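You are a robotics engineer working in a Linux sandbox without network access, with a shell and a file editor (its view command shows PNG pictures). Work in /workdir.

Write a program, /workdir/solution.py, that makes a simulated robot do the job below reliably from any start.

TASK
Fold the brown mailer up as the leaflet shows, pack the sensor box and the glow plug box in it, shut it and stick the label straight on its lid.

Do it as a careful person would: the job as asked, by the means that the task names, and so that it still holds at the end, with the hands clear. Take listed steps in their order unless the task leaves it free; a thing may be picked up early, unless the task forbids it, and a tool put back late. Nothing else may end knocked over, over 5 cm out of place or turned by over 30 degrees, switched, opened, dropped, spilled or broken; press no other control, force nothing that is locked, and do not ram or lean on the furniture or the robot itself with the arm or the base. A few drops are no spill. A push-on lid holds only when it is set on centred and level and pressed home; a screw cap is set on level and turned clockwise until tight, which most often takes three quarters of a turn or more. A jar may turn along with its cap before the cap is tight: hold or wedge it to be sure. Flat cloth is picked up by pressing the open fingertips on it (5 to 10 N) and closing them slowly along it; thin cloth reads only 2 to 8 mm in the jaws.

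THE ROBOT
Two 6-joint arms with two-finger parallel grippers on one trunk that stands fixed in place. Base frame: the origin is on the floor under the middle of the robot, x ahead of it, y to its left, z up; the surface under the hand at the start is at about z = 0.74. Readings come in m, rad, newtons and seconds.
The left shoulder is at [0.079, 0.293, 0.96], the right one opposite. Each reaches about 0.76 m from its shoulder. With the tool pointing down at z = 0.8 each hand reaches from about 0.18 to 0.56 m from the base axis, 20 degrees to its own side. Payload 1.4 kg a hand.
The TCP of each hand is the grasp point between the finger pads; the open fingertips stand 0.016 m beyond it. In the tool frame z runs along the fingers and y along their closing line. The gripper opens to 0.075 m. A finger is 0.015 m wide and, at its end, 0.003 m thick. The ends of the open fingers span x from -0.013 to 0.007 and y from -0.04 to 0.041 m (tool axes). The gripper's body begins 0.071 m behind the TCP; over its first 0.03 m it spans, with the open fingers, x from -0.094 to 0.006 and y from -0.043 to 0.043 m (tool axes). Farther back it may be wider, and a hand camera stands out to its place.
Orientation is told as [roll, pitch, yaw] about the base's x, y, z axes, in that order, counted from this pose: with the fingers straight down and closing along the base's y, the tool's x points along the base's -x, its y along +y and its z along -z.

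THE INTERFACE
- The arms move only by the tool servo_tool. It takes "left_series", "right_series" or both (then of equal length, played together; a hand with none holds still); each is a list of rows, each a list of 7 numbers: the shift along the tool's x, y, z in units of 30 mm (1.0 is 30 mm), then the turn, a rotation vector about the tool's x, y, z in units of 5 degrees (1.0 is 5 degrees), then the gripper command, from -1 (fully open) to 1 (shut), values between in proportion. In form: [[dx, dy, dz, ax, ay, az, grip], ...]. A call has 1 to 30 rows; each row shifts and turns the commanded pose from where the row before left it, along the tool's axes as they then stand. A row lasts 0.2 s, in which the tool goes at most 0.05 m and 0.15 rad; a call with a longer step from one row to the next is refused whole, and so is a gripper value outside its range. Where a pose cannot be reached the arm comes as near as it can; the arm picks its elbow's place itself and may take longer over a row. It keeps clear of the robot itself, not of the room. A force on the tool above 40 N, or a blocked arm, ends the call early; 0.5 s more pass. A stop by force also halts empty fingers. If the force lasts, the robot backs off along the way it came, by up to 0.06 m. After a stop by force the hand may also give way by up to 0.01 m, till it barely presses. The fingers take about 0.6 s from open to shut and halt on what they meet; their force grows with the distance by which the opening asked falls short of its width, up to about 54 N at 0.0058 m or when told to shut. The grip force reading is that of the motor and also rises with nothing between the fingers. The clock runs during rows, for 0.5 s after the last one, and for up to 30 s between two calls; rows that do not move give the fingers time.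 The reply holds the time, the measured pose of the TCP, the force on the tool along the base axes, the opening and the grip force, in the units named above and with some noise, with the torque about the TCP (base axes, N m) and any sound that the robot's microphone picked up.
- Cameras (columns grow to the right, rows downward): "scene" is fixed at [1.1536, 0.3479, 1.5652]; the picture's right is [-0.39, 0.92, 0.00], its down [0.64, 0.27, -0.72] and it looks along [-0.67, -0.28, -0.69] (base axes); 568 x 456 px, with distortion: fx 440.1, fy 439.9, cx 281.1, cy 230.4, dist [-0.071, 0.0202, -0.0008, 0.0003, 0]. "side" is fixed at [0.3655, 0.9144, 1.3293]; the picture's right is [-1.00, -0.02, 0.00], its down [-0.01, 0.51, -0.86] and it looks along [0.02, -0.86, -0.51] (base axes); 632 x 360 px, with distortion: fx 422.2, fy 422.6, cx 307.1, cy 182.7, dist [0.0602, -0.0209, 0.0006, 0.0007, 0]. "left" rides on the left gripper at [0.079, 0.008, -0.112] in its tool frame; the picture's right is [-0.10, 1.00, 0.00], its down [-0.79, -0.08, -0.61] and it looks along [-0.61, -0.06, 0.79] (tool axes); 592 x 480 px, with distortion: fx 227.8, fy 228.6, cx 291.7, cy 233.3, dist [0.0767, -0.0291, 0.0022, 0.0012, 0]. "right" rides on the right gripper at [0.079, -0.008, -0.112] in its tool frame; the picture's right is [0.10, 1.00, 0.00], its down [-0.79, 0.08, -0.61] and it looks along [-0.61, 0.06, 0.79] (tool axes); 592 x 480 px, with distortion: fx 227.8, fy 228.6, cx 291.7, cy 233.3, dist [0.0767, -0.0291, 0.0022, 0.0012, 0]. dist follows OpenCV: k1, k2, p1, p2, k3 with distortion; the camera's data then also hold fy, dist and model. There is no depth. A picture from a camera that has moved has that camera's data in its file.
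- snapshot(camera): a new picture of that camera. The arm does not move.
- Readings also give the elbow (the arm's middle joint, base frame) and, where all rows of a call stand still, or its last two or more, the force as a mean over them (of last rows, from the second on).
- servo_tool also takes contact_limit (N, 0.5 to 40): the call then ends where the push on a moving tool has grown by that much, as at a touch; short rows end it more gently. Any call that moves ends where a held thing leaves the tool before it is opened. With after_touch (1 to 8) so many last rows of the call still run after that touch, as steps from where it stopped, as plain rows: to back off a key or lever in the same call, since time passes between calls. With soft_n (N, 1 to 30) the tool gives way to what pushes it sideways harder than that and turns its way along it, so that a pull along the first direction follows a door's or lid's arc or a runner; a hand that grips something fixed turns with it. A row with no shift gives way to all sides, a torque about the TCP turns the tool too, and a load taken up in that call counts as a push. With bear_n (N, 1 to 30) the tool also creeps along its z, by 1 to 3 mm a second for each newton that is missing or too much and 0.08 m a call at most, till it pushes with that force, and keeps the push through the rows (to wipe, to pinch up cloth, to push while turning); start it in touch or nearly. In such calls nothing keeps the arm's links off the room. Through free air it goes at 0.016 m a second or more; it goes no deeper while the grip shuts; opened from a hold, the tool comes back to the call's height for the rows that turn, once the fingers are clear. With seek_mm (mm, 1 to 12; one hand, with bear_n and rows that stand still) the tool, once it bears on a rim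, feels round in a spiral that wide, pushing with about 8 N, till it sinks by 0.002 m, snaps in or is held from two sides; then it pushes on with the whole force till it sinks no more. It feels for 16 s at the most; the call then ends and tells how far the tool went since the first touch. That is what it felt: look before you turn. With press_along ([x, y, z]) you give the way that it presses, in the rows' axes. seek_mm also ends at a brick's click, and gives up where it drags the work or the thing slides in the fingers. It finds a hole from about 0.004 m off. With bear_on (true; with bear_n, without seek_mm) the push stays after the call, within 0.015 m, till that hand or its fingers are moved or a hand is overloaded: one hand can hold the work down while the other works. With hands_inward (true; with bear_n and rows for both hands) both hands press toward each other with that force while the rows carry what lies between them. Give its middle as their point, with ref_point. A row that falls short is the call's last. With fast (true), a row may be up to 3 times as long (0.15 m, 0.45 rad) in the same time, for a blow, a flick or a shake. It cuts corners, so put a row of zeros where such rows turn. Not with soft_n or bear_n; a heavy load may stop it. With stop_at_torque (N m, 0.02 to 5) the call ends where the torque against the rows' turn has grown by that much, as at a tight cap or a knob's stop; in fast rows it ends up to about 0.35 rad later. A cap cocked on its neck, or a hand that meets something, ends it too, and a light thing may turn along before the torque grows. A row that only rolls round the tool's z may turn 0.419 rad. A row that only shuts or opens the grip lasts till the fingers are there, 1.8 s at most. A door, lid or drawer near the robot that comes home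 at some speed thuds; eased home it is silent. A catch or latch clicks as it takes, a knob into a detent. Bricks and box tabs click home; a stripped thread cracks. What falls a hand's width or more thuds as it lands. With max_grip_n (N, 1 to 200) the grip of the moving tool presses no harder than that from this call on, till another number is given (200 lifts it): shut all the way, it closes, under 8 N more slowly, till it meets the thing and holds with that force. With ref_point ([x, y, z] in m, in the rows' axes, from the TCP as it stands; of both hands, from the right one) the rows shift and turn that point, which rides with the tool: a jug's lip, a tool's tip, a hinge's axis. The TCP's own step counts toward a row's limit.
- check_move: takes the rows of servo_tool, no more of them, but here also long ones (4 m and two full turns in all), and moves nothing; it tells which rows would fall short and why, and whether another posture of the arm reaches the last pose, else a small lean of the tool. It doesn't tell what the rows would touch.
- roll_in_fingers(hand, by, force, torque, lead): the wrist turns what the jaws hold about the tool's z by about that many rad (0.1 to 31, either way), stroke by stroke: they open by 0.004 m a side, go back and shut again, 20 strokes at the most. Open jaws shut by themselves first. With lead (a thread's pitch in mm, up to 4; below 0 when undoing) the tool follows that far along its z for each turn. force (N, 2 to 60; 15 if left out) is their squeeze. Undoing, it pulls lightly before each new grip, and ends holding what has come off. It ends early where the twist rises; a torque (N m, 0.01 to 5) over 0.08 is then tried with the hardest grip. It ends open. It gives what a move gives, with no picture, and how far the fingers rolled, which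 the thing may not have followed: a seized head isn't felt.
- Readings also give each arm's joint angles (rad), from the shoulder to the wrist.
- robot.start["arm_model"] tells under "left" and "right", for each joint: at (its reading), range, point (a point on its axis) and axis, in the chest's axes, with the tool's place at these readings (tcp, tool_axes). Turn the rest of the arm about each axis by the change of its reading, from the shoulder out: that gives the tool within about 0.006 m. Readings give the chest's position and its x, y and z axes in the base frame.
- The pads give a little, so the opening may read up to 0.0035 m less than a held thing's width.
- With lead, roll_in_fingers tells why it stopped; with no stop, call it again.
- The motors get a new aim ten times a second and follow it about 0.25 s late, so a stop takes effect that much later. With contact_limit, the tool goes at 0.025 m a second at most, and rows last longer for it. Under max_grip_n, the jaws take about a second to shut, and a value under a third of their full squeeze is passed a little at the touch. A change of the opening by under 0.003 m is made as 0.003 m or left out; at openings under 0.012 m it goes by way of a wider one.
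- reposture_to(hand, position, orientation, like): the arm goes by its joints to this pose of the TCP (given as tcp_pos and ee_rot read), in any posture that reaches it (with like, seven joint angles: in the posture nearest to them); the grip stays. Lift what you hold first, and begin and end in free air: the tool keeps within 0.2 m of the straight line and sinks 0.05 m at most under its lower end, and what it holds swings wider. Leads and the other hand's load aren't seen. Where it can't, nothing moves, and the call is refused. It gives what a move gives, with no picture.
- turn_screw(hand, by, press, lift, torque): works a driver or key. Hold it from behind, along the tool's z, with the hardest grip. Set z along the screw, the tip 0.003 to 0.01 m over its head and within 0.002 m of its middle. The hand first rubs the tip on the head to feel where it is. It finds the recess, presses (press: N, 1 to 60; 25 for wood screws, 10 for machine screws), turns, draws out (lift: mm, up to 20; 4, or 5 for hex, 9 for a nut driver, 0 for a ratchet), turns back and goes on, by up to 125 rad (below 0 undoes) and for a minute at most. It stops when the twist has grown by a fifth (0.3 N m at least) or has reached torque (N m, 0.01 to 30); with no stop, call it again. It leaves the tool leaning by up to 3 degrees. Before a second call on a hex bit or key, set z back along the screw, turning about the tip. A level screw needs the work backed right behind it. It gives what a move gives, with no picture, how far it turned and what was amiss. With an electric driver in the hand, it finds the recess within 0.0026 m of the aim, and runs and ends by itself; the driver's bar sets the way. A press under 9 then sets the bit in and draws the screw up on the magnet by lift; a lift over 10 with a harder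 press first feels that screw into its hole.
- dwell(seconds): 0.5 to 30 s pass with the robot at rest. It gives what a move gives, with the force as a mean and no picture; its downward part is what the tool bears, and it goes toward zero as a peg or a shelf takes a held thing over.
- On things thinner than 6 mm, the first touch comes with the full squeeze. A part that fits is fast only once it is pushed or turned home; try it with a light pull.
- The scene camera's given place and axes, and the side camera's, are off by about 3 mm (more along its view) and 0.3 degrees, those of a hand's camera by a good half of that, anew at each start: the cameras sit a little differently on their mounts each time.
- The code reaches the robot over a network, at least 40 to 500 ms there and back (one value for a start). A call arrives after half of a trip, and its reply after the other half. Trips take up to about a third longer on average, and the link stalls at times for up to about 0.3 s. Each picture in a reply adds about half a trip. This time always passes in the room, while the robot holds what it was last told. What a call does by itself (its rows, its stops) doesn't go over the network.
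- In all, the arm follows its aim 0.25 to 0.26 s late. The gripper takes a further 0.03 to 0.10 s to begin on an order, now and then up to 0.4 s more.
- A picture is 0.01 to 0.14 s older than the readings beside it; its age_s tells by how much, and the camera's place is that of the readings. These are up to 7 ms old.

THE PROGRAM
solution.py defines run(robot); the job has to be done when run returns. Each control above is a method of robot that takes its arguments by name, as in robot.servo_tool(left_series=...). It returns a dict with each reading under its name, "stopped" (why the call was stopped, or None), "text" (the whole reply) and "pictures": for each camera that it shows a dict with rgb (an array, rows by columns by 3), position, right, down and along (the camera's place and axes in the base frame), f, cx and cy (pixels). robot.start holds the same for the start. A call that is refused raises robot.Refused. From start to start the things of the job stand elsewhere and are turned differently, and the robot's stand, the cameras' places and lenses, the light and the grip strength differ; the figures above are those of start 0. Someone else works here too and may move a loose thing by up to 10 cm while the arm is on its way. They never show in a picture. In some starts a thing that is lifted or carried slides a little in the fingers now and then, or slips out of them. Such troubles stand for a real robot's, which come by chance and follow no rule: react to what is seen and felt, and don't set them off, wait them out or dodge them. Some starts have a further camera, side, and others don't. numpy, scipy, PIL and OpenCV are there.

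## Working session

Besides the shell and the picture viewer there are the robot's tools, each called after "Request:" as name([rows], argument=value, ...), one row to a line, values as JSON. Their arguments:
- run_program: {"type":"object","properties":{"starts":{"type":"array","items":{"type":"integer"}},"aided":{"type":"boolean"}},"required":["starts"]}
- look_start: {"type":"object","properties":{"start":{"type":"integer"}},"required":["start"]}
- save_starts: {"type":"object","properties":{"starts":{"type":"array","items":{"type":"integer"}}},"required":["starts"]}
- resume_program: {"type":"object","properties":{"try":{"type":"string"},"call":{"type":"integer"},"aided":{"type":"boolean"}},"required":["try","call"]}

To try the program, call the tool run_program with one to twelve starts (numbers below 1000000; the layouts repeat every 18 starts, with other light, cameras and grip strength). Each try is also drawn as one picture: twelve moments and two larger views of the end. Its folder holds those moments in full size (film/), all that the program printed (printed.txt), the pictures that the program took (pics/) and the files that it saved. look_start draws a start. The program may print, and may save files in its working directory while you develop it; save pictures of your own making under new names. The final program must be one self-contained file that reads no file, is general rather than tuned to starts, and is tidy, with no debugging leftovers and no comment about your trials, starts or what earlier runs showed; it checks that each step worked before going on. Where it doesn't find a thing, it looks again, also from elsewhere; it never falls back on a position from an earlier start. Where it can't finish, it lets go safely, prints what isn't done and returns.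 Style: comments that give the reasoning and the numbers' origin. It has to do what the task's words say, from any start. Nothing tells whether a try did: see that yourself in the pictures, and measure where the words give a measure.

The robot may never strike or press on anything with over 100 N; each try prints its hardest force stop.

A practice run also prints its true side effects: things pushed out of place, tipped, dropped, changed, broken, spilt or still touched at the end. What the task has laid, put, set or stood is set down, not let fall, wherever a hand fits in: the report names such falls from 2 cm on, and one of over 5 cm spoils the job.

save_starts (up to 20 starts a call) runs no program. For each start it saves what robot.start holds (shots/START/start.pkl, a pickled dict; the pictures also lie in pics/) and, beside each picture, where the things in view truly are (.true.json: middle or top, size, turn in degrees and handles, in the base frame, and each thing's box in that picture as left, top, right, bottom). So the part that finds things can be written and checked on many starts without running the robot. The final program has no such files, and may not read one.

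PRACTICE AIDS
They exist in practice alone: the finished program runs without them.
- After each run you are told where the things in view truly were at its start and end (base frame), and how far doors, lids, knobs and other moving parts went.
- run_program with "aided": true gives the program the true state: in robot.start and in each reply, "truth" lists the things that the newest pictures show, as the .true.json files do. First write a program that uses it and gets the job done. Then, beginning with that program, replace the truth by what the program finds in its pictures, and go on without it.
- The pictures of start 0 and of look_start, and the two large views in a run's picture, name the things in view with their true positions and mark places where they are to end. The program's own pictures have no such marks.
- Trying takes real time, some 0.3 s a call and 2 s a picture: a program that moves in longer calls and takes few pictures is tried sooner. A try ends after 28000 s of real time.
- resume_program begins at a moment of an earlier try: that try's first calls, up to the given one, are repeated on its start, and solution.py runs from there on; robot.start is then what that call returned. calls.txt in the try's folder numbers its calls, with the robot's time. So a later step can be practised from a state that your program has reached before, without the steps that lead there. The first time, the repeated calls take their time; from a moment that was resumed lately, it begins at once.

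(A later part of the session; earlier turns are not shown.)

```bash
cd /workdir && wc -l src/*.py dev/*.py && cat src/10_base.py src/75_handle.py
```

```text
    89 src/10_base.py
   101 src/20_kin.py
    61 src/25_shape.py
   106 src/30_mailer.py
   308 src/40_vision.py
   268 src/50_rig.py
   175 src/60_aims.py
    77 src/70_watch.py
   376 src/75_handle.py
   309 src/80_job.py
    57 dev/base0.py
   192 dev/bench.py
    11 dev/build.py
    21 dev/drags.py
    14 dev/drift.py
    13 dev/dry.py
    23 dev/e1.py
    27 dev/e2.py
    17 dev/e3.py
    32 dev/e4.py
    26 dev/e5.py
    19 dev/e6.py
     7 dev/e7.py
     9 dev/e8.py
     9 dev/e9.py
    56 dev/fit0.py
    56 dev/flow.py
    12 dev/gaze.py
   133 dev/harness.py
    36 dev/kin.py
    25 dev/lib.py
    10 dev/mont.py
    38 dev/off.py
    57 dev/reach.py
    12 dev/rel.py
    60 dev/search.py
    15 dev/show.py
    17 dev/strokes.py
     7 dev/sub.py
    15 dev/vis0.py
     7 dev/x10.py
     8 dev/x11.py
     3 dev/x12.py
    18 dev/x8.py
    16 dev/x9.py
     4 dev/x9a.py
     4 dev/x9b.py
  2956 total
from contextlib import suppress
from functools import partial

import cv2
import numpy as np
from scipy.ndimage import map_coordinates
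from scipy.spatial.transform import Rotation

HANDS = ("left", "right")
OTHER = {"left": "right", "right": "left"}
TABLE = 0.740                      # height of the table top, from the robot's description
X, Y, Z = np.eye(3)
DOWN = np.diag([-1.0, 1.0, -1.0])  # tool axes at roll = pitch = yaw = 0
rad, deg, inverse = np.radians, np.degrees, np.linalg.inv


class Failed(Exception):
    """A step could not be done; the text says which."""


class Blocked(Failed):
    """No free way was found for an arm."""


class Moved(Failed):
    """A thing is no longer where the hand set out for."""


# ------------------------------------------------------------------ geometry

def unit(v):
    v = np.asarray(v, float)
    return v / np.maximum(np.linalg.norm(v, axis=-1, keepdims=True), 1e-12)


def turn(w):
    """Rotation matrix of a rotation vector."""
    return cv2.Rodrigues(np.asarray(w, float))[0]


def turn_of(R):
    """Rotation vector of a rotation matrix."""
    return Rotation.from_matrix(R).as_rotvec()


def pose(p=(0, 0, 0), R=None):
    T = np.eye(4)
    T[:3, 3] = p
    if R is not None:
        T[:3, :3] = R
    return T


def about(point, w):
    """The rigid motion that turns by the rotation vector w about a point."""
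    R = turn(w)
    return pose(point - R @ point, R)


def apply(T, P):
    """Points moved by a pose, or rows of points by a stack of poses."""
    return np.asarray(P, float) @ np.swapaxes(T[..., :3, :3], -1, -2) + (T[:3, 3] if T.ndim == 2 else T[:, None, :3, 3])


def shifted(T, d):
    return pose(T[:3, 3] + d, T[:3, :3])


def between(A, B, t):
    """The pose a share t of the way from A to B."""
    R = A[:3, :3] @ turn(t * turn_of(A[:3, :3].T @ B[:3, :3]))
    return pose(A[:3, 3] + t * (B[:3, 3] - A[:3, 3]), R)


def gap(A, B):
    """Distance and angle between two poses."""
    return np.linalg.norm(A[:3, 3] - B[:3, 3]), np.linalg.norm(turn_of(A[:3, :3].T @ B[:3, :3]))


def heading(a):
    return np.array([np.cos(a), np.sin(a), 0.0])


def wrap(a, period=2 * np.pi):
    return (a + period / 2) % period - period / 2


def mm(*v):
    return np.array(v, float) / 1000


# ------------------------------------------------------------------ holding and moving things

HOLD_N, DRAG_N, GENTLE_N = 25.0, 11.0, 9.0
NEAR_EDGE = 0.30                   # the table begins up to 0.28 m ahead of the robot
CLEAR_Y = 0.42                     # the blank and the hands sweep the table up to here


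def grid_of(*axes):
    return np.stack(np.meshgrid(*axes), -1).reshape(-1, len(axes))


WORK_PLACES = grid_of(np.arange(0.35, 0.53, 0.0125), np.arange(-0.14, 0.29, 0.02), rad(np.arange(-130, 6, 5)))


def way_between(a, b):
    """The change of x, y, yaw from one place to another, turning the short way."""
    change = np.array(b - a)
    change[..., 2] = wrap(change[..., 2])
    return change


def way_length(change):
    return np.linalg.norm(change * [1, 1, 0.12], axis=-1)


class Handler(Watcher):
    """Holds, slides and carries the mailer and the boxes."""

    def __init__(self, robot):
        super().__init__(robot)
        self.clamped = None     # (hand, wall) while a hand holds the mailer by a wall

    def go(self, hand, aim):
        """Travels to an aim in the mailer's frame and makes sure that the mailer is still there."""
        self.reach(hand, aim.within(self.tracker.frame))
        before = self.tracker["mailer"][:3].copy()
        self.glance(hand)
        if way_length(way_between(before, self.tracker["mailer"][:3])) > 0.015:
            raise Moved("the mailer keeps moving")

    def trim(self, hand):
        """Takes out what friction leaves of a move; returns the force that this takes."""
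        self.drive(hand, [], limit=4, tolerance=0.0015, tries=2)
        return self.arms[hand].push[:3]

    def arrive(self, hand, aim):
        self.move(hand, self.placed([aim]))
        return self.trim(hand)

    def pin(self, hand, aim, force=HOLD_N, way=0.06 * Z):
        """Presses the fingertips on the mailer, coming in from the given way."""
        self.go(hand, aim.moved(way))
        self.press(hand, aim.within(self.tracker.frame), force)

    def press(self, hand, aim, force):
        """Down by position first: force alone would bend the soft wrist and slide the tips."""
        self.move(hand, [aim.moved(0.008 * Z)])
        trim = self.trim(hand) * [1, 1, 0]
        self.lean_on(hand, aim.moved(-0.006 * Z).pushing(trim), aim, force)

    def lean_on(self, hand, first, aim, force):
        """The joints' friction adds to the force that is read, so the robot may stop; then less has to do."""
        for share in (1, 0.7, 0.5):
            if self.move(hand, [first, aim.pushing(-share * force * Z)], 0.06):
                return

    def let_go(self, hand, *way):
        here = Aim(self.goal(hand))
        self.move(hand, [here, here.moved(0.01 * Z)] + [here.moved(self.tracker.frame[:3, :3] @ step) for step in way], 0.12)

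    def release(self, hand, width=0.034, distance=0.06):
        here = Aim(self.goal(hand))
        self.move(hand, [here], 0.1)
        self.grip(hand, width, max_grip_n=200)
        self.move(hand, [backed(here, distance)])

    def ease(self, hand, aims):
        """Goes back with a springy flap: the force is gone by the third aim."""
        force = self.arms[hand].push[:3]
        self.move(hand, [aim.pushing(force * max(0, 1 - (i + 1) / 3)) for i, aim in enumerate(self.placed(aims))], 0.12)

    def pinch(self, hand, grasp, distance, near):
        """Takes a standing panel between the jaws, lining them up just before it."""
        self.go(hand, backed(grasp, distance))
        self.arrive(hand, backed(grasp, near))
        self.arrive(hand, grasp)
        self.grip(hand, 0)

    def clamp(self, hand, wall):
        """Holds the mailer down by its front wall, kept upright, or by a finished side wall."""
        if self.clamped == (hand, wall):
            return
        self.unclamp()
        if wall == "front":
            self.pinch(hand, front_grasp(OTHER[hand], self.angle("front"), width=30), 0.05, 0.028)
        else:
            self.pinch(hand, side_grasp(hand, 42, width=34), 0.06, 0.04)
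        self.clamped = hand, wall
        held, = self.placed([clamp_aim(hand, wall)])
        self.lean_on(hand, held, held, HOLD_N)
        if wall == "front":
            self.tracker.expect("front", 90, 3)

    def unclamp(self):
        if self.clamped:
            hand, self.clamped = self.clamped[0], None
            self.release(hand)
            self.glance(hand)

    def withdraw(self):
        """Takes both hands off the work, from wherever a step has ended."""
        self.clamped = None
        for hand in sorted(HANDS, key=lambda hand: np.linalg.norm(self.arms[hand].push)):
            arm = self.arms[hand]
            if clearance(self.balls(hand), self.obstacles() + [TABLE_TOP]) > 0.015 and not arm.push.any():
                continue
            with suppress(Failed):
                self.play({hand: [np.r_[self.joints(hand) - arm.bend(), np.zeros(6), arm.width]] * 4})
                arm.load = NO_LOAD
                self.grip(hand, min(FULL_OPENING, self.width(hand) + 0.012), max_grip_n=200)
            for way in (-0.06 * self.goal(hand)[:3, 2], 0.06 * Z):
                with suppress(Failed):
                    self.move(hand, [Aim(self.goal(hand)).moved(way)], 0.08)
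                    break

    # -------------------------------------------------------------- finding room

    def mailer_gap(self, places):
        """How far the mailer, folded as it is now, would be from the other things at these places."""
        poses = panel_poses(np.r_[0, 0, 0, self.tracker["mailer"][3:]])
        rim = np.vstack([apply(poses[name], np.c_[OUTLINES[name], np.zeros(len(OUTLINES[name]))]) for name in NAMES]) - TABLE * Z
        rim = rim[np.linalg.norm(rim[:, :2], axis=1) > 0.1][::2]
        return clearance((apply(frame_at(places), rim), 0), self.things.values())

    def room(self, places, needs):
        """The least comfort of some (hand, aim) pairs with the mailer at each of these places."""
        score, frames = np.full(len(places), 1.3), frame_at(places)
        for hand, aim in needs:
            keep = np.flatnonzero(score > 0)
            poses = frames[keep] @ aim.at
            on_table = 1 + (poses[:, 0, 3] - NEAR_EDGE) / 0.03 + 99 * (aim.at[2, 3] > 0.01)
            push = np.hstack([frames[keep, :3, :3] @ part for part in aim.push.reshape(2, 3)]) if aim.push.any() else None
            score[keep] = np.min([score[keep], on_table, self.comfort(hand, poses, aim.width, self.things.values(), push=push, frames=frames[keep])], 0)
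        return score

    def choose_place(self, needs, *later):
        """The place with most room for a step, and for as many later ones as can be; and that room."""
        now = self.tracker["mailer"][:3]
        places = np.vstack([now, WORK_PLACES])
        score = self.room(places, needs)
        places, score = places[score > 0], score[score > 0]
        score = np.minimum(score, self.mailer_gap(places) / 0.02)
        if not (score > 0.05).any():
            raise Failed("there is no room to work on the mailer")
        worth, lasting = np.interp(score, [-9, 0.8, 1.3], [-9, 0.8, 1]) - 0.4 * way_length(way_between(now, places)), score
        for more in later:
            lasting = np.minimum(lasting, self.room(places, more))
            worth = worth + np.interp(lasting, [0.5, 0.8, 1.3], [0, 0.15, 0.2])
        return places[np.argmax(worth)], score[np.argmax(worth)]

    def next_leg(self, place):
        """The first straight stretch of a way to a place on which the mailer keeps clear of things."""
        now = self.tracker["mailer"][:3]
        short = way_between(now, place)
        ends, vias = [], []
        for change in (short, short - [0, 0, 2 * np.pi * np.sign(short[2])])[:1 + (abs(short[2]) > rad(100))]:
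            middle = grid_of(np.arange(0.3, 0.53, 0.03), np.arange(-0.06, 0.25, 0.04), now[2] + change[2] * np.array([0, 0.5, 1]))
            vias += [now + change, *middle]
            ends += [now + change] * (1 + len(middle))
        vias, ends = np.array(vias), np.array(ends)
        length = way_length(vias - now) + way_length(ends - vias) + 0.03 * (vias != ends).any(1)
        wanted, best = min(0.02, self.mailer_gap(np.array([now, place])).min() - 0.004), (-np.inf,)
        for i in np.argsort(length):
            if way_length(vias[i] - now) > 0.025 or i == 0:
                spare = self.mailer_gap(np.vstack([np.linspace(now, vias[i], 14), np.linspace(vias[i], ends[i], 14)])).min() - wanted
                best = max(best, (min(spare, 0) - 0.01 * length[i], i))
                if spare >= 0:
                    break
        change = vias[best[1]] - now
        return change / np.ceil(abs(change[2]) / rad(65) + 1e-6)     # a wrist can follow about that far

    def settle(self, needs, *later):
        """Moves the mailer until the hands have room for a step."""
        if self.room(self.tracker["mailer"][None, :3], needs)[0] > 0.6:
            return
        for tries in range(10):
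            (place, best), now = self.choose_place(needs, *later), self.tracker["mailer"][:3]
            if self.room(now[None], needs)[0] > (0.6 - 0.05 * tries) * min(1, best) and way_length(way_between(now, place)) < 0.03:
                return
            self.unclamp()
            self.trace(f"to {place[:2] * 1000} {deg(place[2]):.0f} room {best:.2f}")
            change = self.next_leg(place)
            shift = self.carry if self.angle("front") > 65 and self.angle("lid") < 45 else self.drag
            if not any(shift(change * share) for share in (1, 0.5, 0.25)):
                raise Failed("the hands cannot move the mailer where it is needed")
            self.look()
        raise Failed("the mailer does not stay where it is needed")

    def drag(self, change):
        """Slides the mailer by x, y, yaw under a fingertip of each hand; False if they cannot reach."""
        state = self.tracker["mailer"].copy()
        # Fingertips creep over the card by about a fifth of their way, and lose the first few mm.
        frames = frame_at(state[:3] + np.linspace(0, 1.17 + 0.006 / way_length(change), 7)[:, None] * change)
        poses = panel_poses(state)
        if self.angle("lid") > 80:
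            spots, flat, standing = [mm(x, y, 69) for x in (-62, 62) for y in (-25, 0, 25)], ["lid"], []
        else:
            flat = [name for name in NAMES if poses[name][2, 2] > 0.998]
            standing = panel_blocks(state, [name for name in NAMES if poses[name][2, 2] < 0.9])
            spots = [mm(x, y, 2.8) for x in (-55, 0, 55) for y in (-85, 0, 88, 173, 245)] + [mm(x, 0, 2.8) for x in (-195, -125, 125, 195)]
        ground = [(back, low - 0.02 * Z, high + 0.02 * Z) for back, low, high in panel_blocks(state, flat)]
        options = {hand: [] for hand in HANDS}
        for hand in HANDS:
            chain = self.chains[hand]
            for spot in spots:
                point = apply(frames[3], spot)
                # A finger that creeps off the card's edge would jam on the table.
                creep = 0.3 * (apply(frames[-1], spot) - apply(frames[0], spot)) @ frames[3, :3, :3]
                around = apply(frames[0], spot + creep + 0.012 * np.array([X, -X, Y, -Y]))
                if clearance((around[:, None], 0), ground).max() > 0.002 or clearance((apply(frames[0], [spot]), 0), ground) > 0:
                    continue
                home = (chain.point[0] - point) * [1, 1, 0]
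                for camera, lean, toward in [(camera, *way) for camera in (0, 60, -60)
                                             for way in ((0, home), (25, home), (25, -SIDE[hand] * Y))]:
                    path = frames @ inverse(frames[3]) @ tool(point, turn(Z * rad(camera)) @ home, lean, toward)
                    score = self.comfort(hand, path, 0, self.things.values(), push=np.tile([0, 0, -DRAG_N, 0, 0, 0], (7, 1)), frames=frames).min()
                    if score > 0.4 and path[:, 0, 3].min() > NEAR_EDGE - 0.06 * (spot[2] < 0.01):
                        balls = arm_balls(chain, chain.angles(path), 0)
                        options[hand].append((min(score, clearance((balls[0][0], balls[1]), standing) / 0.025), path, balls))
        best = (0.4, None)
        for left in options["left"]:
            for right in options["right"]:
                score = min(left[0], right[0], gap(left[1][0], right[1][0])[0] / 0.15)
                if score > best[0]:
                    score = min(score, apart(left[2], right[2]).min() / 0.05)
                    best = max(best, (score, (left[1], right[1])), key=lambda option: option[0])
        if best[1] is None:
            return False
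        for hand, path in zip(HANDS, best[1]):
            self.go(hand, Aim(inverse(frames[0]) @ shifted(path[0], 0.04 * Z), 0.004))
        paths = {hand: self.tracker.frame @ inverse(frames[0]) @ path for hand, path in zip(HANDS, best[1])}
        self.move_both({hand: [Aim(shifted(path[0], 0.008 * Z)), Aim(path[0], force=-DRAG_N * Z)] for hand, path in paths.items()}, 0.08)
        # The table's friction, about 0.4 of the push, is made up for ahead of time.
        self.move_both({hand: [Aim(B, force=DRAG_N * (0.4 * unit((B - A)[:3, 3]) - Z)) for A, B in zip(path, path[1:])]
                        for hand, path in paths.items()}, 0.08)
        for _ in range(3):
            if max(np.linalg.norm(self.behind(hand)[:2]) for hand in HANDS) > 0.008:
                self.move_both({hand: [Aim(path[-1], force=self.arms[hand].push[:3] + 0.7 * self.correction(hand, np.array([X, Y])))]
                                for hand, path in paths.items()})
        ends = {hand: Aim(pose(self.tip(hand)[:3, 3], self.goal(hand)[:3, :3])) for hand in HANDS}
        self.move_both({hand: [end.pushing(-DRAG_N * Z), end, end.moved(0.05 * Z)] for hand, end in ends.items()}, 0.1)
        self.tracker.expect_place(state[:3] + change, 0.015, rad(6))
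        return True

    def carry(self, change):
        """Moves the mailer by x, y, yaw by its front wall; False if no hand can."""
        wall, places = self.angle("front"), self.tracker["mailer"][:3] + np.linspace(0, 1, 7)[:, None] * change
        frames = frame_at(places)
        panels = panel_blocks(self.tracker["mailer"], [name for name in NAMES if name != "front"])

        def score(way):
            hand, grasp = way
            entry = frames[0] @ np.array([grasp.at, backed(grasp, 0.05).at])
            return min(self.comfort(hand, frames @ grasp.at, 0, self.things.values(), frames=frames).min(),
                       self.comfort(hand, entry, grasp.width, panels, 0.008).min(), 1.2 - abs(grasp.at[0, 2]) / 2)

        hand, grasp = max(((hand, front_grasp(side, wall, x, lean, 30)) for hand in HANDS for side in HANDS
                           for x in (-44, -26, 26) for lean in (0, 16, 32)), key=score)
        if score((hand, grasp)) < 0.35:
            return False
        self.park(OTHER[hand])
        self.pinch(hand, grasp, 0.05, 0.025)
        grasp = Aim(grasp.at)
        self.move(hand, [grasp.moved(0.01 * Z).within(frame) for frame in frames], 0.06)
        self.tracker.expect_place(places[-1], 0.006, rad(3))
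        self.arrive(hand, grasp)
        self.release(hand, 0.03, 0.05)
        return True

    # -------------------------------------------------------------- the boxes

    def box_way(self, name):
        """How the left hand best takes a box from the table: comfort, flip and lean."""
        back, low, high = self.things[name]
        others = [thing for thing in self.obstacles() if thing is not self.things[name]]

        def score(flip, lean):
            grasp = box_grasp(flip, lean).within(inverse(back))
            poses = np.array([aim.at for aim in (grasp.moved(0.008 * Z), backed(grasp, 0.06), grasp.moved(0.04 * Z))])
            return min(1, self.comfort("left", poses, 2 * high[1] + 0.03, others, 0.008).min()) - lean / 100

        return max((score(flip, lean), flip, lean) for flip in (1, -1) for lean in (0, 10, 20, 30))

    def draw_near(self, name):
        """Slides a box that cannot be taken where it lies, with both fingertips on its top."""
        back, _, high = self.things[name]
        frame = inverse(back)
        others = [thing for key, thing in self.things.items() if key != name]
        home = unit((self.chains["left"].point[0] - frame[:3, 3]) * [1, 1, 0])
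        far = np.linalg.norm(self.chains["left"].point[0, :2] - frame[:2, 3]) > 0.5
        top = Aim(tool(frame[:3, 3] + high[2] * Z, home, 45 if far else 0), 0.02)
        steps = [0.08 * home] if far else [0.06 * heading(a) for a in rad(np.arange(-90, 91, 30))]
        step = max(steps, key=lambda step: clearance((frame[None, :3, 3] + step, 0), others + [BEAM]))
        self.reach("left", top.moved(0.035 * Z))
        self.press("left", top, 6)
        self.move("left", [top.moved(step).pushing(6 * (0.4 * unit(step) - Z))], 0.06)
        self.let_go("left", 0.05 * Z)

    def take(self, name):
        """The left hand lifts a box off the table; returns the lean that it holds it with."""
        for _ in range(6):
            score, flip, lean = self.box_way(name)
            back, _, high = self.things[name]
            grasp = box_grasp(flip, lean, 2 * high[1] + 0.03)
            if score < 0.1:
                self.draw_near(name)
            else:
                self.reach("left", backed(grasp.within(inverse(back)), 0.06))
            self.find_box(name)
            distance, angle = gap(inverse(back), inverse(self.things[name][0]))
            if score < 0.1 or distance > 0.015 or angle > rad(15):
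                continue
            grasp = grasp.within(inverse(self.things[name][0]))
            for aim in (backed(grasp, 0.025), grasp):
                self.move("left", [aim])
                self.trim("left")
            self.grip("left", 0, max_grip_n=GENTLE_N)
            if abs(self.width("left") - 2 * high[1]) < 0.007:
                self.move("left", [Aim(grasp.at).moved(0.02 * Z)], 0.08)
            if abs(self.width("left") - 2 * high[1]) < 0.007:
                middle = np.linspace(-1, 1, 5)[:, None] * (high[0] - 0.01) * X + high[2] / 2 * Z
                self.arms["left"].load = np.c_[apply(inverse(box_grasp(flip, lean).at), middle), np.full(5, 0.016)]
                del self.things[name]
                self.trace(f"taken {flip} {lean}")
                return lean
            self.release("left", grasp.width)
            self.find_box(name)
        raise Failed(f"the {name} cannot be picked up")

    def bear(self, aim):
        """Carries the box in the left hand to an aim in the base frame."""
        self.reach("left", aim)
        if self.width("left") < 0.012:
            self.arms["left"].load = NO_LOAD
            raise Moved("a box keeps slipping out of the hand")

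    def put_down(self, aim, spare, distance):
        """Lowers the box onto what is under it, opens by that much and backs off."""
        self.move("left", [backed(aim, 0.002)])
        self.trim("left")
        self.move("left", [backed(aim, -0.002)])
        self.grip("left", min(FULL_OPENING, self.width("left") + spare), max_grip_n=200)
        self.arms["left"].load = NO_LOAD
        self.move("left", [backed(aim, distance)], 0.1)

    def aside(self, name):
        """Whether a box lies out of the way of the folding."""
        if name not in self.things:
            return name in self.packed
        back, low, high = self.things[name]
        return apply(inverse(back), grid_of(*zip(low, high)))[:, 1].min() > CLEAR_Y

    def set_aside(self, name):
        lean = self.take(name)
        spots = frame_at(grid_of(np.arange(0.32, 0.56, 0.015), np.arange(0.45, 0.53, 0.015), rad(np.arange(-180, 180, 30))))
        axis = np.linspace(-0.5, 0.5, 5)[:, None] * (BOXES[name][0] - 0.02) * spots[:, None, :3, 0] + spots[:, None, :3, 3]
        half, grasp = BOXES[name][1] / 2, box_grasp(1, lean)
        score = np.min([self.comfort("left", spots @ aim.at, FULL_OPENING, self.things.values(), 0.012) for aim in (grasp, backed(grasp, 0.06))]
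                       + [clearance((axis, half), self.obstacles()) / 0.025, (axis[..., 0].min(1) - NEAR_EDGE) / 0.02,
                          (axis[..., 1].min(1) - half - CLEAR_Y) / 0.025], 0)
        down = grasp.within(spots[np.argmax(np.minimum(score, 1) - spots[:, 0, 3])])
        self.bear(down.moved(0.02 * Z))
        self.put_down(down, 0.025, 0.06)
        self.find_box(name)
```

```bash
cd /workdir && cat src/80_job.py
```

```text
# ------------------------------------------------------------------ the job

class Step:
    """A part of the job: its words, how it is done and checked, the hardest poses that it asks
    of the hands (in the mailer's frame), and the hand and wall that hold the mailer meanwhile."""

    def __init__(self, what, act, done, clamp=None, tries=4, **aims):
        self.what, self.act, self.done, self.clamp, self.tries = what, act, done, clamp, tries
        self.needs = [(hand, aim) for hand in aims for aim in aims[hand]]
        if clamp:
            self.needs += [(clamp[0], backed(clamp_aim(*clamp), 0.055)), (clamp[0], clamp_aim(*clamp).pushing(-HOLD_N * Z))]


class Job(Handler):
    def __init__(self, robot):
        super().__init__(robot)
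        self.latched = set()

    # -------------------------------------------------------------- front and back wall

    def stroke(self, hand, flap):
        """Lifts a flat flap's edge off the table."""
        self.pin(hand, stroke_aim(hand, flap, -2), 18, 0.04 * Z)
        # The jaws shut no farther than the flap is long, or the hind finger would slide onto it.
        length = EDGES[flap][2]
        self.grip(hand, (length - 0.5) / 1000, max_grip_n=200)
        self.trace("closed")
        self.move(hand, self.placed([stroke_aim(hand, flap, a, length - 4, 19) for a in np.linspace(4, 40, 7)]), 0.06, max_grip_n=9)
        self.trace("stroked", 90)
        self.move(hand, self.placed([stroke_aim(hand, flap, 40, 75, 10)]), max_grip_n=200)
        self.move(hand, self.placed([stroke_aim(hand, flap, a).moved(z * Z) for a, z in ((40, 0.008), (20, 0.04))]), 0.1)

    def raise_back(self):
        self.pin("right", BACK_PIN, 16)
        self.go("left", back_aim(*BACK_START).moved(0.05 * Z))
        self.arrive("left", back_aim(*BACK_START))
        self.drive("left", self.placed([back_aim(*p) for p in BACK]), tries=2, limit=10)
        self.robot.dwell(seconds=28)
        self.trace("peak", 120)
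        out = [back_aim(a, 0, 50, 108, -70, lean, 70) for a, lean in ((140, 32), (115, 38), (95, 46), (78, 50))]
        self.ease("left", out + [backed(out[-1], 0.04)])
        self.let_go("right", mm(0, -40, 40))

    def raise_front(self):
        self.park("right")
        self.pin("left", FRONT_PIN, way=mm(0, -35, 30))
        first = front_aim(0, 80).moved(0.005 * Z)
        self.go("right", first.moved(0.05 * Z))
        self.arrive("right", first)
        way = [(min(self.angle("front") - 6, 20), 60), (25, 56), (45, 52), (70, 50), (90, 50), (115, 50), (140, 48), (156, 46)]
        self.drive("right", self.placed([front_aim(*p) for p in way]), tries=2, limit=10)
        self.robot.dwell(seconds=28)
        self.trace("peak", 80)
        self.ease("right", [front_aim(a, 46) for a in (140, 115, 95, 78)] + [backed(front_aim(78, 46), 0.03)])
        self.let_go("left", mm(0, -25, 30), mm(0, -50, 85))

    # -------------------------------------------------------------- side walls

    def fold_ear(self, side, wall):
        lean, now = self.angle(wall), self.angle(f"{side} {wall} ear")
        first = ear_aim(side, wall, now, lean, 18, 26)
        self.go(side, backed(first, 0.04))
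        self.arrive(side, first)
        # Beyond 90 degrees the push bends the wall outward, so the finger slides down the ear meanwhile.
        way = [ear_aim(side, wall, a, min(90, lean + 6 * (a > 0)), 4, np.interp(a, [70, 130], [26, 12]))
               for a in (now, 10, 50, 75, 100, 125, 146) if a >= now]
        self.drive(side, self.placed(way), limit=8, tries=2)
        self.trace("ear", 100)
        self.robot.dwell(seconds=8)
        out = [ear_aim(side, wall, a, lean, 4, 14) for a in (120, 95, 68)]
        self.ease(side, out + [backed(out[-1], 0.04)])

    def right_back_wall(self, side):
        """Pulls the back wall upright by its ear."""
        lean = self.angle("back")
        grasp = at(side, on_panel("right back ear", (122, 96, 1.4), ear=90, back=lean), -90, 30, -90, 30)
        self.pinch(side, grasp, 0.045, 0.025)
        self.drive(side, self.placed([Aim(about(mm(0, WALL_Y, 1.4), X * rad(96 - lean)) @ grasp.at)]), limit=5, tries=1)
        self.trace("righted", 0)
        here = Aim(self.goal(side), 0.03)
        self.move(side, [here, backed(here, 0.045)])

    def roll_wall(self, side):
        sprung = self.angle(f"{side} outer") > 30
        if not sprung and not self.latched and self.angle("back") < 84:
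            self.right_back_wall(side)
        first, *way = [roll_aim(side, *p) for p in (ROLL_AGAIN if sprung else ROLL_UP) + ROLL_DOWN]
        self.go(side, first.moved(0.04 * Z))
        self.arrive(side, first)
        self.clicks = 0
        self.drive(side, self.placed(way), tries=0)
        self.trace("rolled", 0)
        if self.seat_tabs(side):
            self.latched.add(side)
        self.move(side, self.placed([side_grasp(side, 26, 32)]))
        self.release(side, 0.032, 0.075)

    def seat_tabs(self, side):
        """Pinches the wall, which slides its tabs along the floor to their slots, and works downward
        until both click. Rocking lets the outer pad slip, so that the inner one can draw them in."""
        for width in (0.0085, 0.0095, 0.009, 0.008, 0.01):
            self.move(side, self.placed([side_grasp(side, 36, 22)]), 0.06)
            self.grip(side, width)
            self.trace(f"pinched {self.reading[side + '_finger_force']}", 0)
            for z, lean in ((34, 44), (32, 22), (28, 40)):
                if self.clicks < 2:
                    self.move(side, self.placed([side_grasp(side, z, lean=lean).pushing(-16 * Z)]), 0.06)
                    self.trace(f"rocked {self.reading[side + '_finger_force']}", 0)
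            if self.clicks >= 2:
                return True
        return False

    # -------------------------------------------------------------- packing

    def pack(self, name):
        down = berth_aim(name, self.take(name))
        # The box stays low over the table until it is beside the mailer, in case it slips.
        self.bear(self.placed([down.moved(mm(-170, 0, 16))])[0])
        self.bear(self.placed([down.moved(0.085 * Z)])[0])
        self.glance("left")
        self.arrive("left", backed(down, 0.068))
        self.put_down(self.placed([down])[0], 0.008, 0.085)

    def push_forward(self):
        """Spreads the jaws between the first box and the back wall, which leaves 7 mm for the tuck.

        A plain push would slide the light mailer along."""
        self.go("left", backed(spread_aim(0), 0.085))
        self.arrive("left", spread_aim(0))
        self.move("left", self.placed([spread_aim(t) for t in np.linspace(0.2, 1, 7)]), 0.05)
        self.drive("left", [], limit=3, tolerance=0.0015, tries=2)
        end = Aim(spread_aim(1).at, 0.03)
        self.move("left", self.placed([end, backed(end, 0.085)]), 0.1)

    # -------------------------------------------------------------- the lid

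    def bend_tuck(self):
        def turning(lid, tuck, rest):
            return Aim(tuck_grasp("right", lid, tuck).at, torque=0.23 * rad(tuck - rest) * X)

        self.pinch("right", tuck_grasp("right", self.angle("lid"), self.angle("tuck"), 36), 0.075, 0.055)
        self.move("right", self.placed([turning(-14, 50, 24), turning(-22, 80, 40), turning(-28, 108, 55)]), 0.08)
        self.trace("bent", 90, 10)
        self.move("right", self.placed([turning(-20, 80, 55), turning(-14, 55, 55)]), 0.08)
        self.release("right", 0.04, 0.075)

    def fold_wing(self, side):
        lid, now = self.angle("lid"), rad(self.angle(f"{side} wing"))
        first = wing_aim(side, lid, WING_X + 46 * np.cos(now), 46 * np.sin(now) - 20, 56)
        self.go(side, backed(first, 0.035))
        self.arrive(side, first)
        self.drive(side, self.placed([wing_aim(side, lid, *p) for p in WING]), limit=8, tries=2)
        self.move(side, self.placed([wing_aim(side, lid, 46, 20, 21.5)]), 0.05)
        self.trace("wing", 60)
        self.robot.dwell(seconds=8)
        self.move(side, self.placed([wing_aim(side, lid, *p) for p in ((52, 40, 50), (80, 42, 56), (115, 36, 56))]), 0.1)

    def shut(self):
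        self.pin("left", rim_aim("left"), 20, mm(-25, 0, 35))
        lid, tuck = self.angle("lid"), self.angle("tuck")
        first = tuck_aim("right", lid, tuck, off=16)
        self.go("right", first.moved(0.02 * Z))
        self.arrive("right", first)
        way = [(lid, tuck), (lid + 15, tuck + 3), (25, 58), (36, 66), (40, 80), (40, 94), (38, 107), (39, 116)]
        self.drive("right", self.placed([tuck_aim("right", *p) for p in way]), limit=10, tries=2)
        self.trace("tuck", 90, 3)
        push = self.arms["right"].push[:3]
        for y, z, width in ((-36, 96, 60), (-40, 87, 40), (-42, 83, 26)):
            self.move("right", [aim.pushing(push) for aim in self.placed([jaw_aim("right", (15, y, z), 56, width)])], 0.05)
        self.trace("pinch", 90, 3)
        for y, z, lean, width, force in ((-27, 100, 20, 40, 2), (-32, 72, 12, 44, 8)):
            self.move("right", self.placed([jaw_aim("right", (15, y, z), lean, width, -1).pushing(-force * Z)]), 0.05)
        self.trace("shut", 90, 3)
        self.robot.dwell(seconds=28)
        self.let_go("right", 0.05 * Z)
        self.let_go("left", mm(-25, 0, 35))

    # -------------------------------------------------------------- the label

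    def label_way(self):
        """The swing and flip with which the right hand can best both take the label and lay it."""
        feeder = inverse(self.things["feeder"][0])

        def score(way):
            taking = feeder @ np.array([backed(label_aim(-28, 4, 35, *way), 0.035).at, label_aim(-16, 80, 35, *way).at])
            laying = [("right", label_aim(y, z, 45, *way).within(LABEL_SEAT)) for y, z in LAY + [(-58, 36)]]
            here = self.room(self.tracker["mailer"][None, :3], laying)[0]
            return min(1, self.comfort("right", taking, 0.03, panel_blocks(self.tracker["mailer"])).min()) + 0.4 * max(here, 0) - abs(way[0]) / 300

        return max(((swing, flip) for swing in (0, 15, -15, 30, -30) for flip in (1, -1)), key=score)

    def stick_label(self):
        self.park("left")
        way = self.label_way()
        lay = [label_aim(y, z, 45, *way).within(LABEL_SEAT) for y, z in LAY]
        out = [label_aim(y, z, 45, *way, 14).within(LABEL_SEAT) for y, z in ((-19, 21), (-32, 26), (-58, 36))]
        self.settle([("right", aim) for aim in lay + out] + [("left", LABEL_PIN)])
        grasp = label_aim(-28, 4, 35, *way, 30)
        feeder = inverse(self.things["feeder"][0])
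        self.reach("right", backed(grasp, 0.035).within(feeder))
        self.find_label()
        if gap(feeder, inverse(self.things["feeder"][0]))[0] > 0.015:
            raise Moved("the label keeps moving")
        feeder = inverse(self.things["feeder"][0])
        for aim in (backed(grasp, 0.02), grasp):
            self.move("right", [aim.within(feeder)])
            self.trim("right")
        self.grip("right", 0)
        self.move("right", [label_aim(y, z, 35, *way).within(feeder) for y, z in ((-26, 14), (-20, 30), (-16, 50), (-16, 80))], 0.04)
        self.trace("label taken", 0)
        self.reach("right", self.placed(lay)[0])
        self.glance("right")
        self.arrive("right", lay[0])
        self.move("right", self.placed(lay[1:]), 0.04)
        self.pin("left", LABEL_PIN, 8, mm(-15, 0, 35))
        self.move("right", self.placed(out), 0.03)
        self.let_go("left", mm(-15, 0, 35))
        self.trace("label laid", 0)
        self.park("left")
        self.go("right", label_press("right", 27).moved(0.03 * Z))
        for y in (27, 0, -27):
            self.press("right", self.placed([label_press("right", y)])[0], 10)
            self.let_go("right")
        self.let_go("right", 0.05 * Z)

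    # -------------------------------------------------------------- the order of work

    def stages(self):
        """The leaflet's steps, in groups within which a step may be undone by a later one."""
        def over(crease, angle):
            return lambda: self.angle(crease) > angle

        def edge(hand, flap):
            crease = f"{hand} {flap}" if flap == "inner" else flap
            return Step(f"lifting the {crease} flap's edge", partial(self.stroke, hand, flap), over(crease, 9), tries=5,
                        **{hand: [stroke_aim(hand, flap, tilt, 75, 20) for tilt in (0, 20, 40)]})

        def side_wall(side, clamp):
            steps = []
            for wall in ("front", "back"):
                first = ear_aim(side, wall, -13, 85, 18, 26)
                aims = [backed(first, 0.04), first, ear_aim(side, wall, 146, 88), backed(ear_aim(side, wall, 68, 88), 0.04)]
                steps.append(Step(f"folding the {side} {wall} ear", partial(self.fold_ear, side, wall),
                                  over(f"{side} {wall} ear", 70), clamp, **{side: aims}))
            aims = [roll_aim(side, *p) for p in (ROLL_UP + ROLL_DOWN)[::2]] + [backed(side_grasp(side, 18), 0.085)]
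            return steps + [Step(f"rolling the {side} wall", partial(self.roll_wall, side), lambda: side in self.latched, clamp, **{side: aims})]

        def box(name):
            return Step(f"packing the {name}", partial(self.pack, name), lambda: name in self.packed,
                        left=[berth_aim(name), berth_aim(name).moved(0.085 * Z), berth_aim(name).moved(mm(-170, 0, 16))])

        def wing(side):
            return Step(f"folding the {side} wing", partial(self.fold_wing, side), over(f"{side} wing", 86), (OTHER[side], "front"),
                        **{side: [backed(wing_aim(side, -12, 128, -20, 56), 0.035), wing_aim(side, -12, *WING[-1])]})

        return [
            [Step(f"moving the {name} out of the way", partial(self.set_aside, name), partial(self.aside, name)) for name in BOXES],
            [edge("left", "front"), edge("left", "tuck")],
            [Step("raising the back wall", self.raise_back, over("back", 70), right=[BACK_PIN.pushing(-HOLD_N * Z)],
                  left=[back_aim(*p) for p in [BACK_START] + BACK[1::2]])],
            [edge("left", "front"),
             Step("raising the front wall", self.raise_front, over("front", 72), left=[FRONT_PIN.pushing(-HOLD_N * Z)],
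                  right=[front_aim(*p) for p in ((0, 80), (45, 52), (90, 50), (120, 48), (156, 46))])],
            [edge("right", "inner"), edge("left", "inner")],
            side_wall("left", ("right", "front")),
            side_wall("right", ("left", "side")),
            [box("glow plug box"),
             Step("making room for the second box", self.push_forward, lambda: self.packed["glow plug box"][1] < -0.02,
                  left=[spread_aim(0), backed(spread_aim(1), 0.085)])],
            [box("sensor box")],
            [Step("bending the tuck", self.bend_tuck, over("tuck", 36), ("left", "front"),
                  right=[backed(tuck_grasp("right", -14, 20, 36), 0.075), tuck_grasp("right", -28, 108)]),
             wing("right"), wing("left"),
             Step("shutting the lid", self.shut, over("lid", 86), left=[rim_aim("left").pushing(-20 * Z)],
                  right=[tuck_aim("right", -12, 48, 16).moved(0.02 * Z), *(tuck_aim("right", *p) for p in ((25, 58), (40, 80), (39, 116))),
                         jaw_aim("right", (15, -42, 83), 56, 26), jaw_aim("right", (15, -32, 72), 12, 44, -1)])],
            [Step("sticking the label on", self.stick_label, lambda: self.labelled)],
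        ]

    def attempt(self, step, later):
        self.trace("== " + step.what)
        self.settle(step.needs, *[other.needs for other in later[:4]])
        if step.clamp:
            self.clamp(*step.clamp)
        else:
            self.unclamp()
            for hand in set(HANDS) - {hand for hand, _ in step.needs} if step.needs else ():
                self.park(hand)
        step.act()

    def work(self, stages):
        """Does the first step that the pictures show undone until a stage is complete; takes finished stages off the list."""
        while stages:
            step = next((step for step in stages[0] if not step.done()), None)
            if step is None:
                del stages[0]
                continue
            if step.tries <= 0:
                raise Failed(f"{step.what} did not succeed")
            try:
                self.attempt(step, sum(stages, [])[stages[0].index(step) + 1:])
                step.tries -= 1
            except (Failed, self.robot.Refused) as trouble:
                print(f"{step.what}: {trouble}")
                step.tries -= 0.5 if isinstance(trouble, Moved) else 1
                self.withdraw()
            self.look()
```

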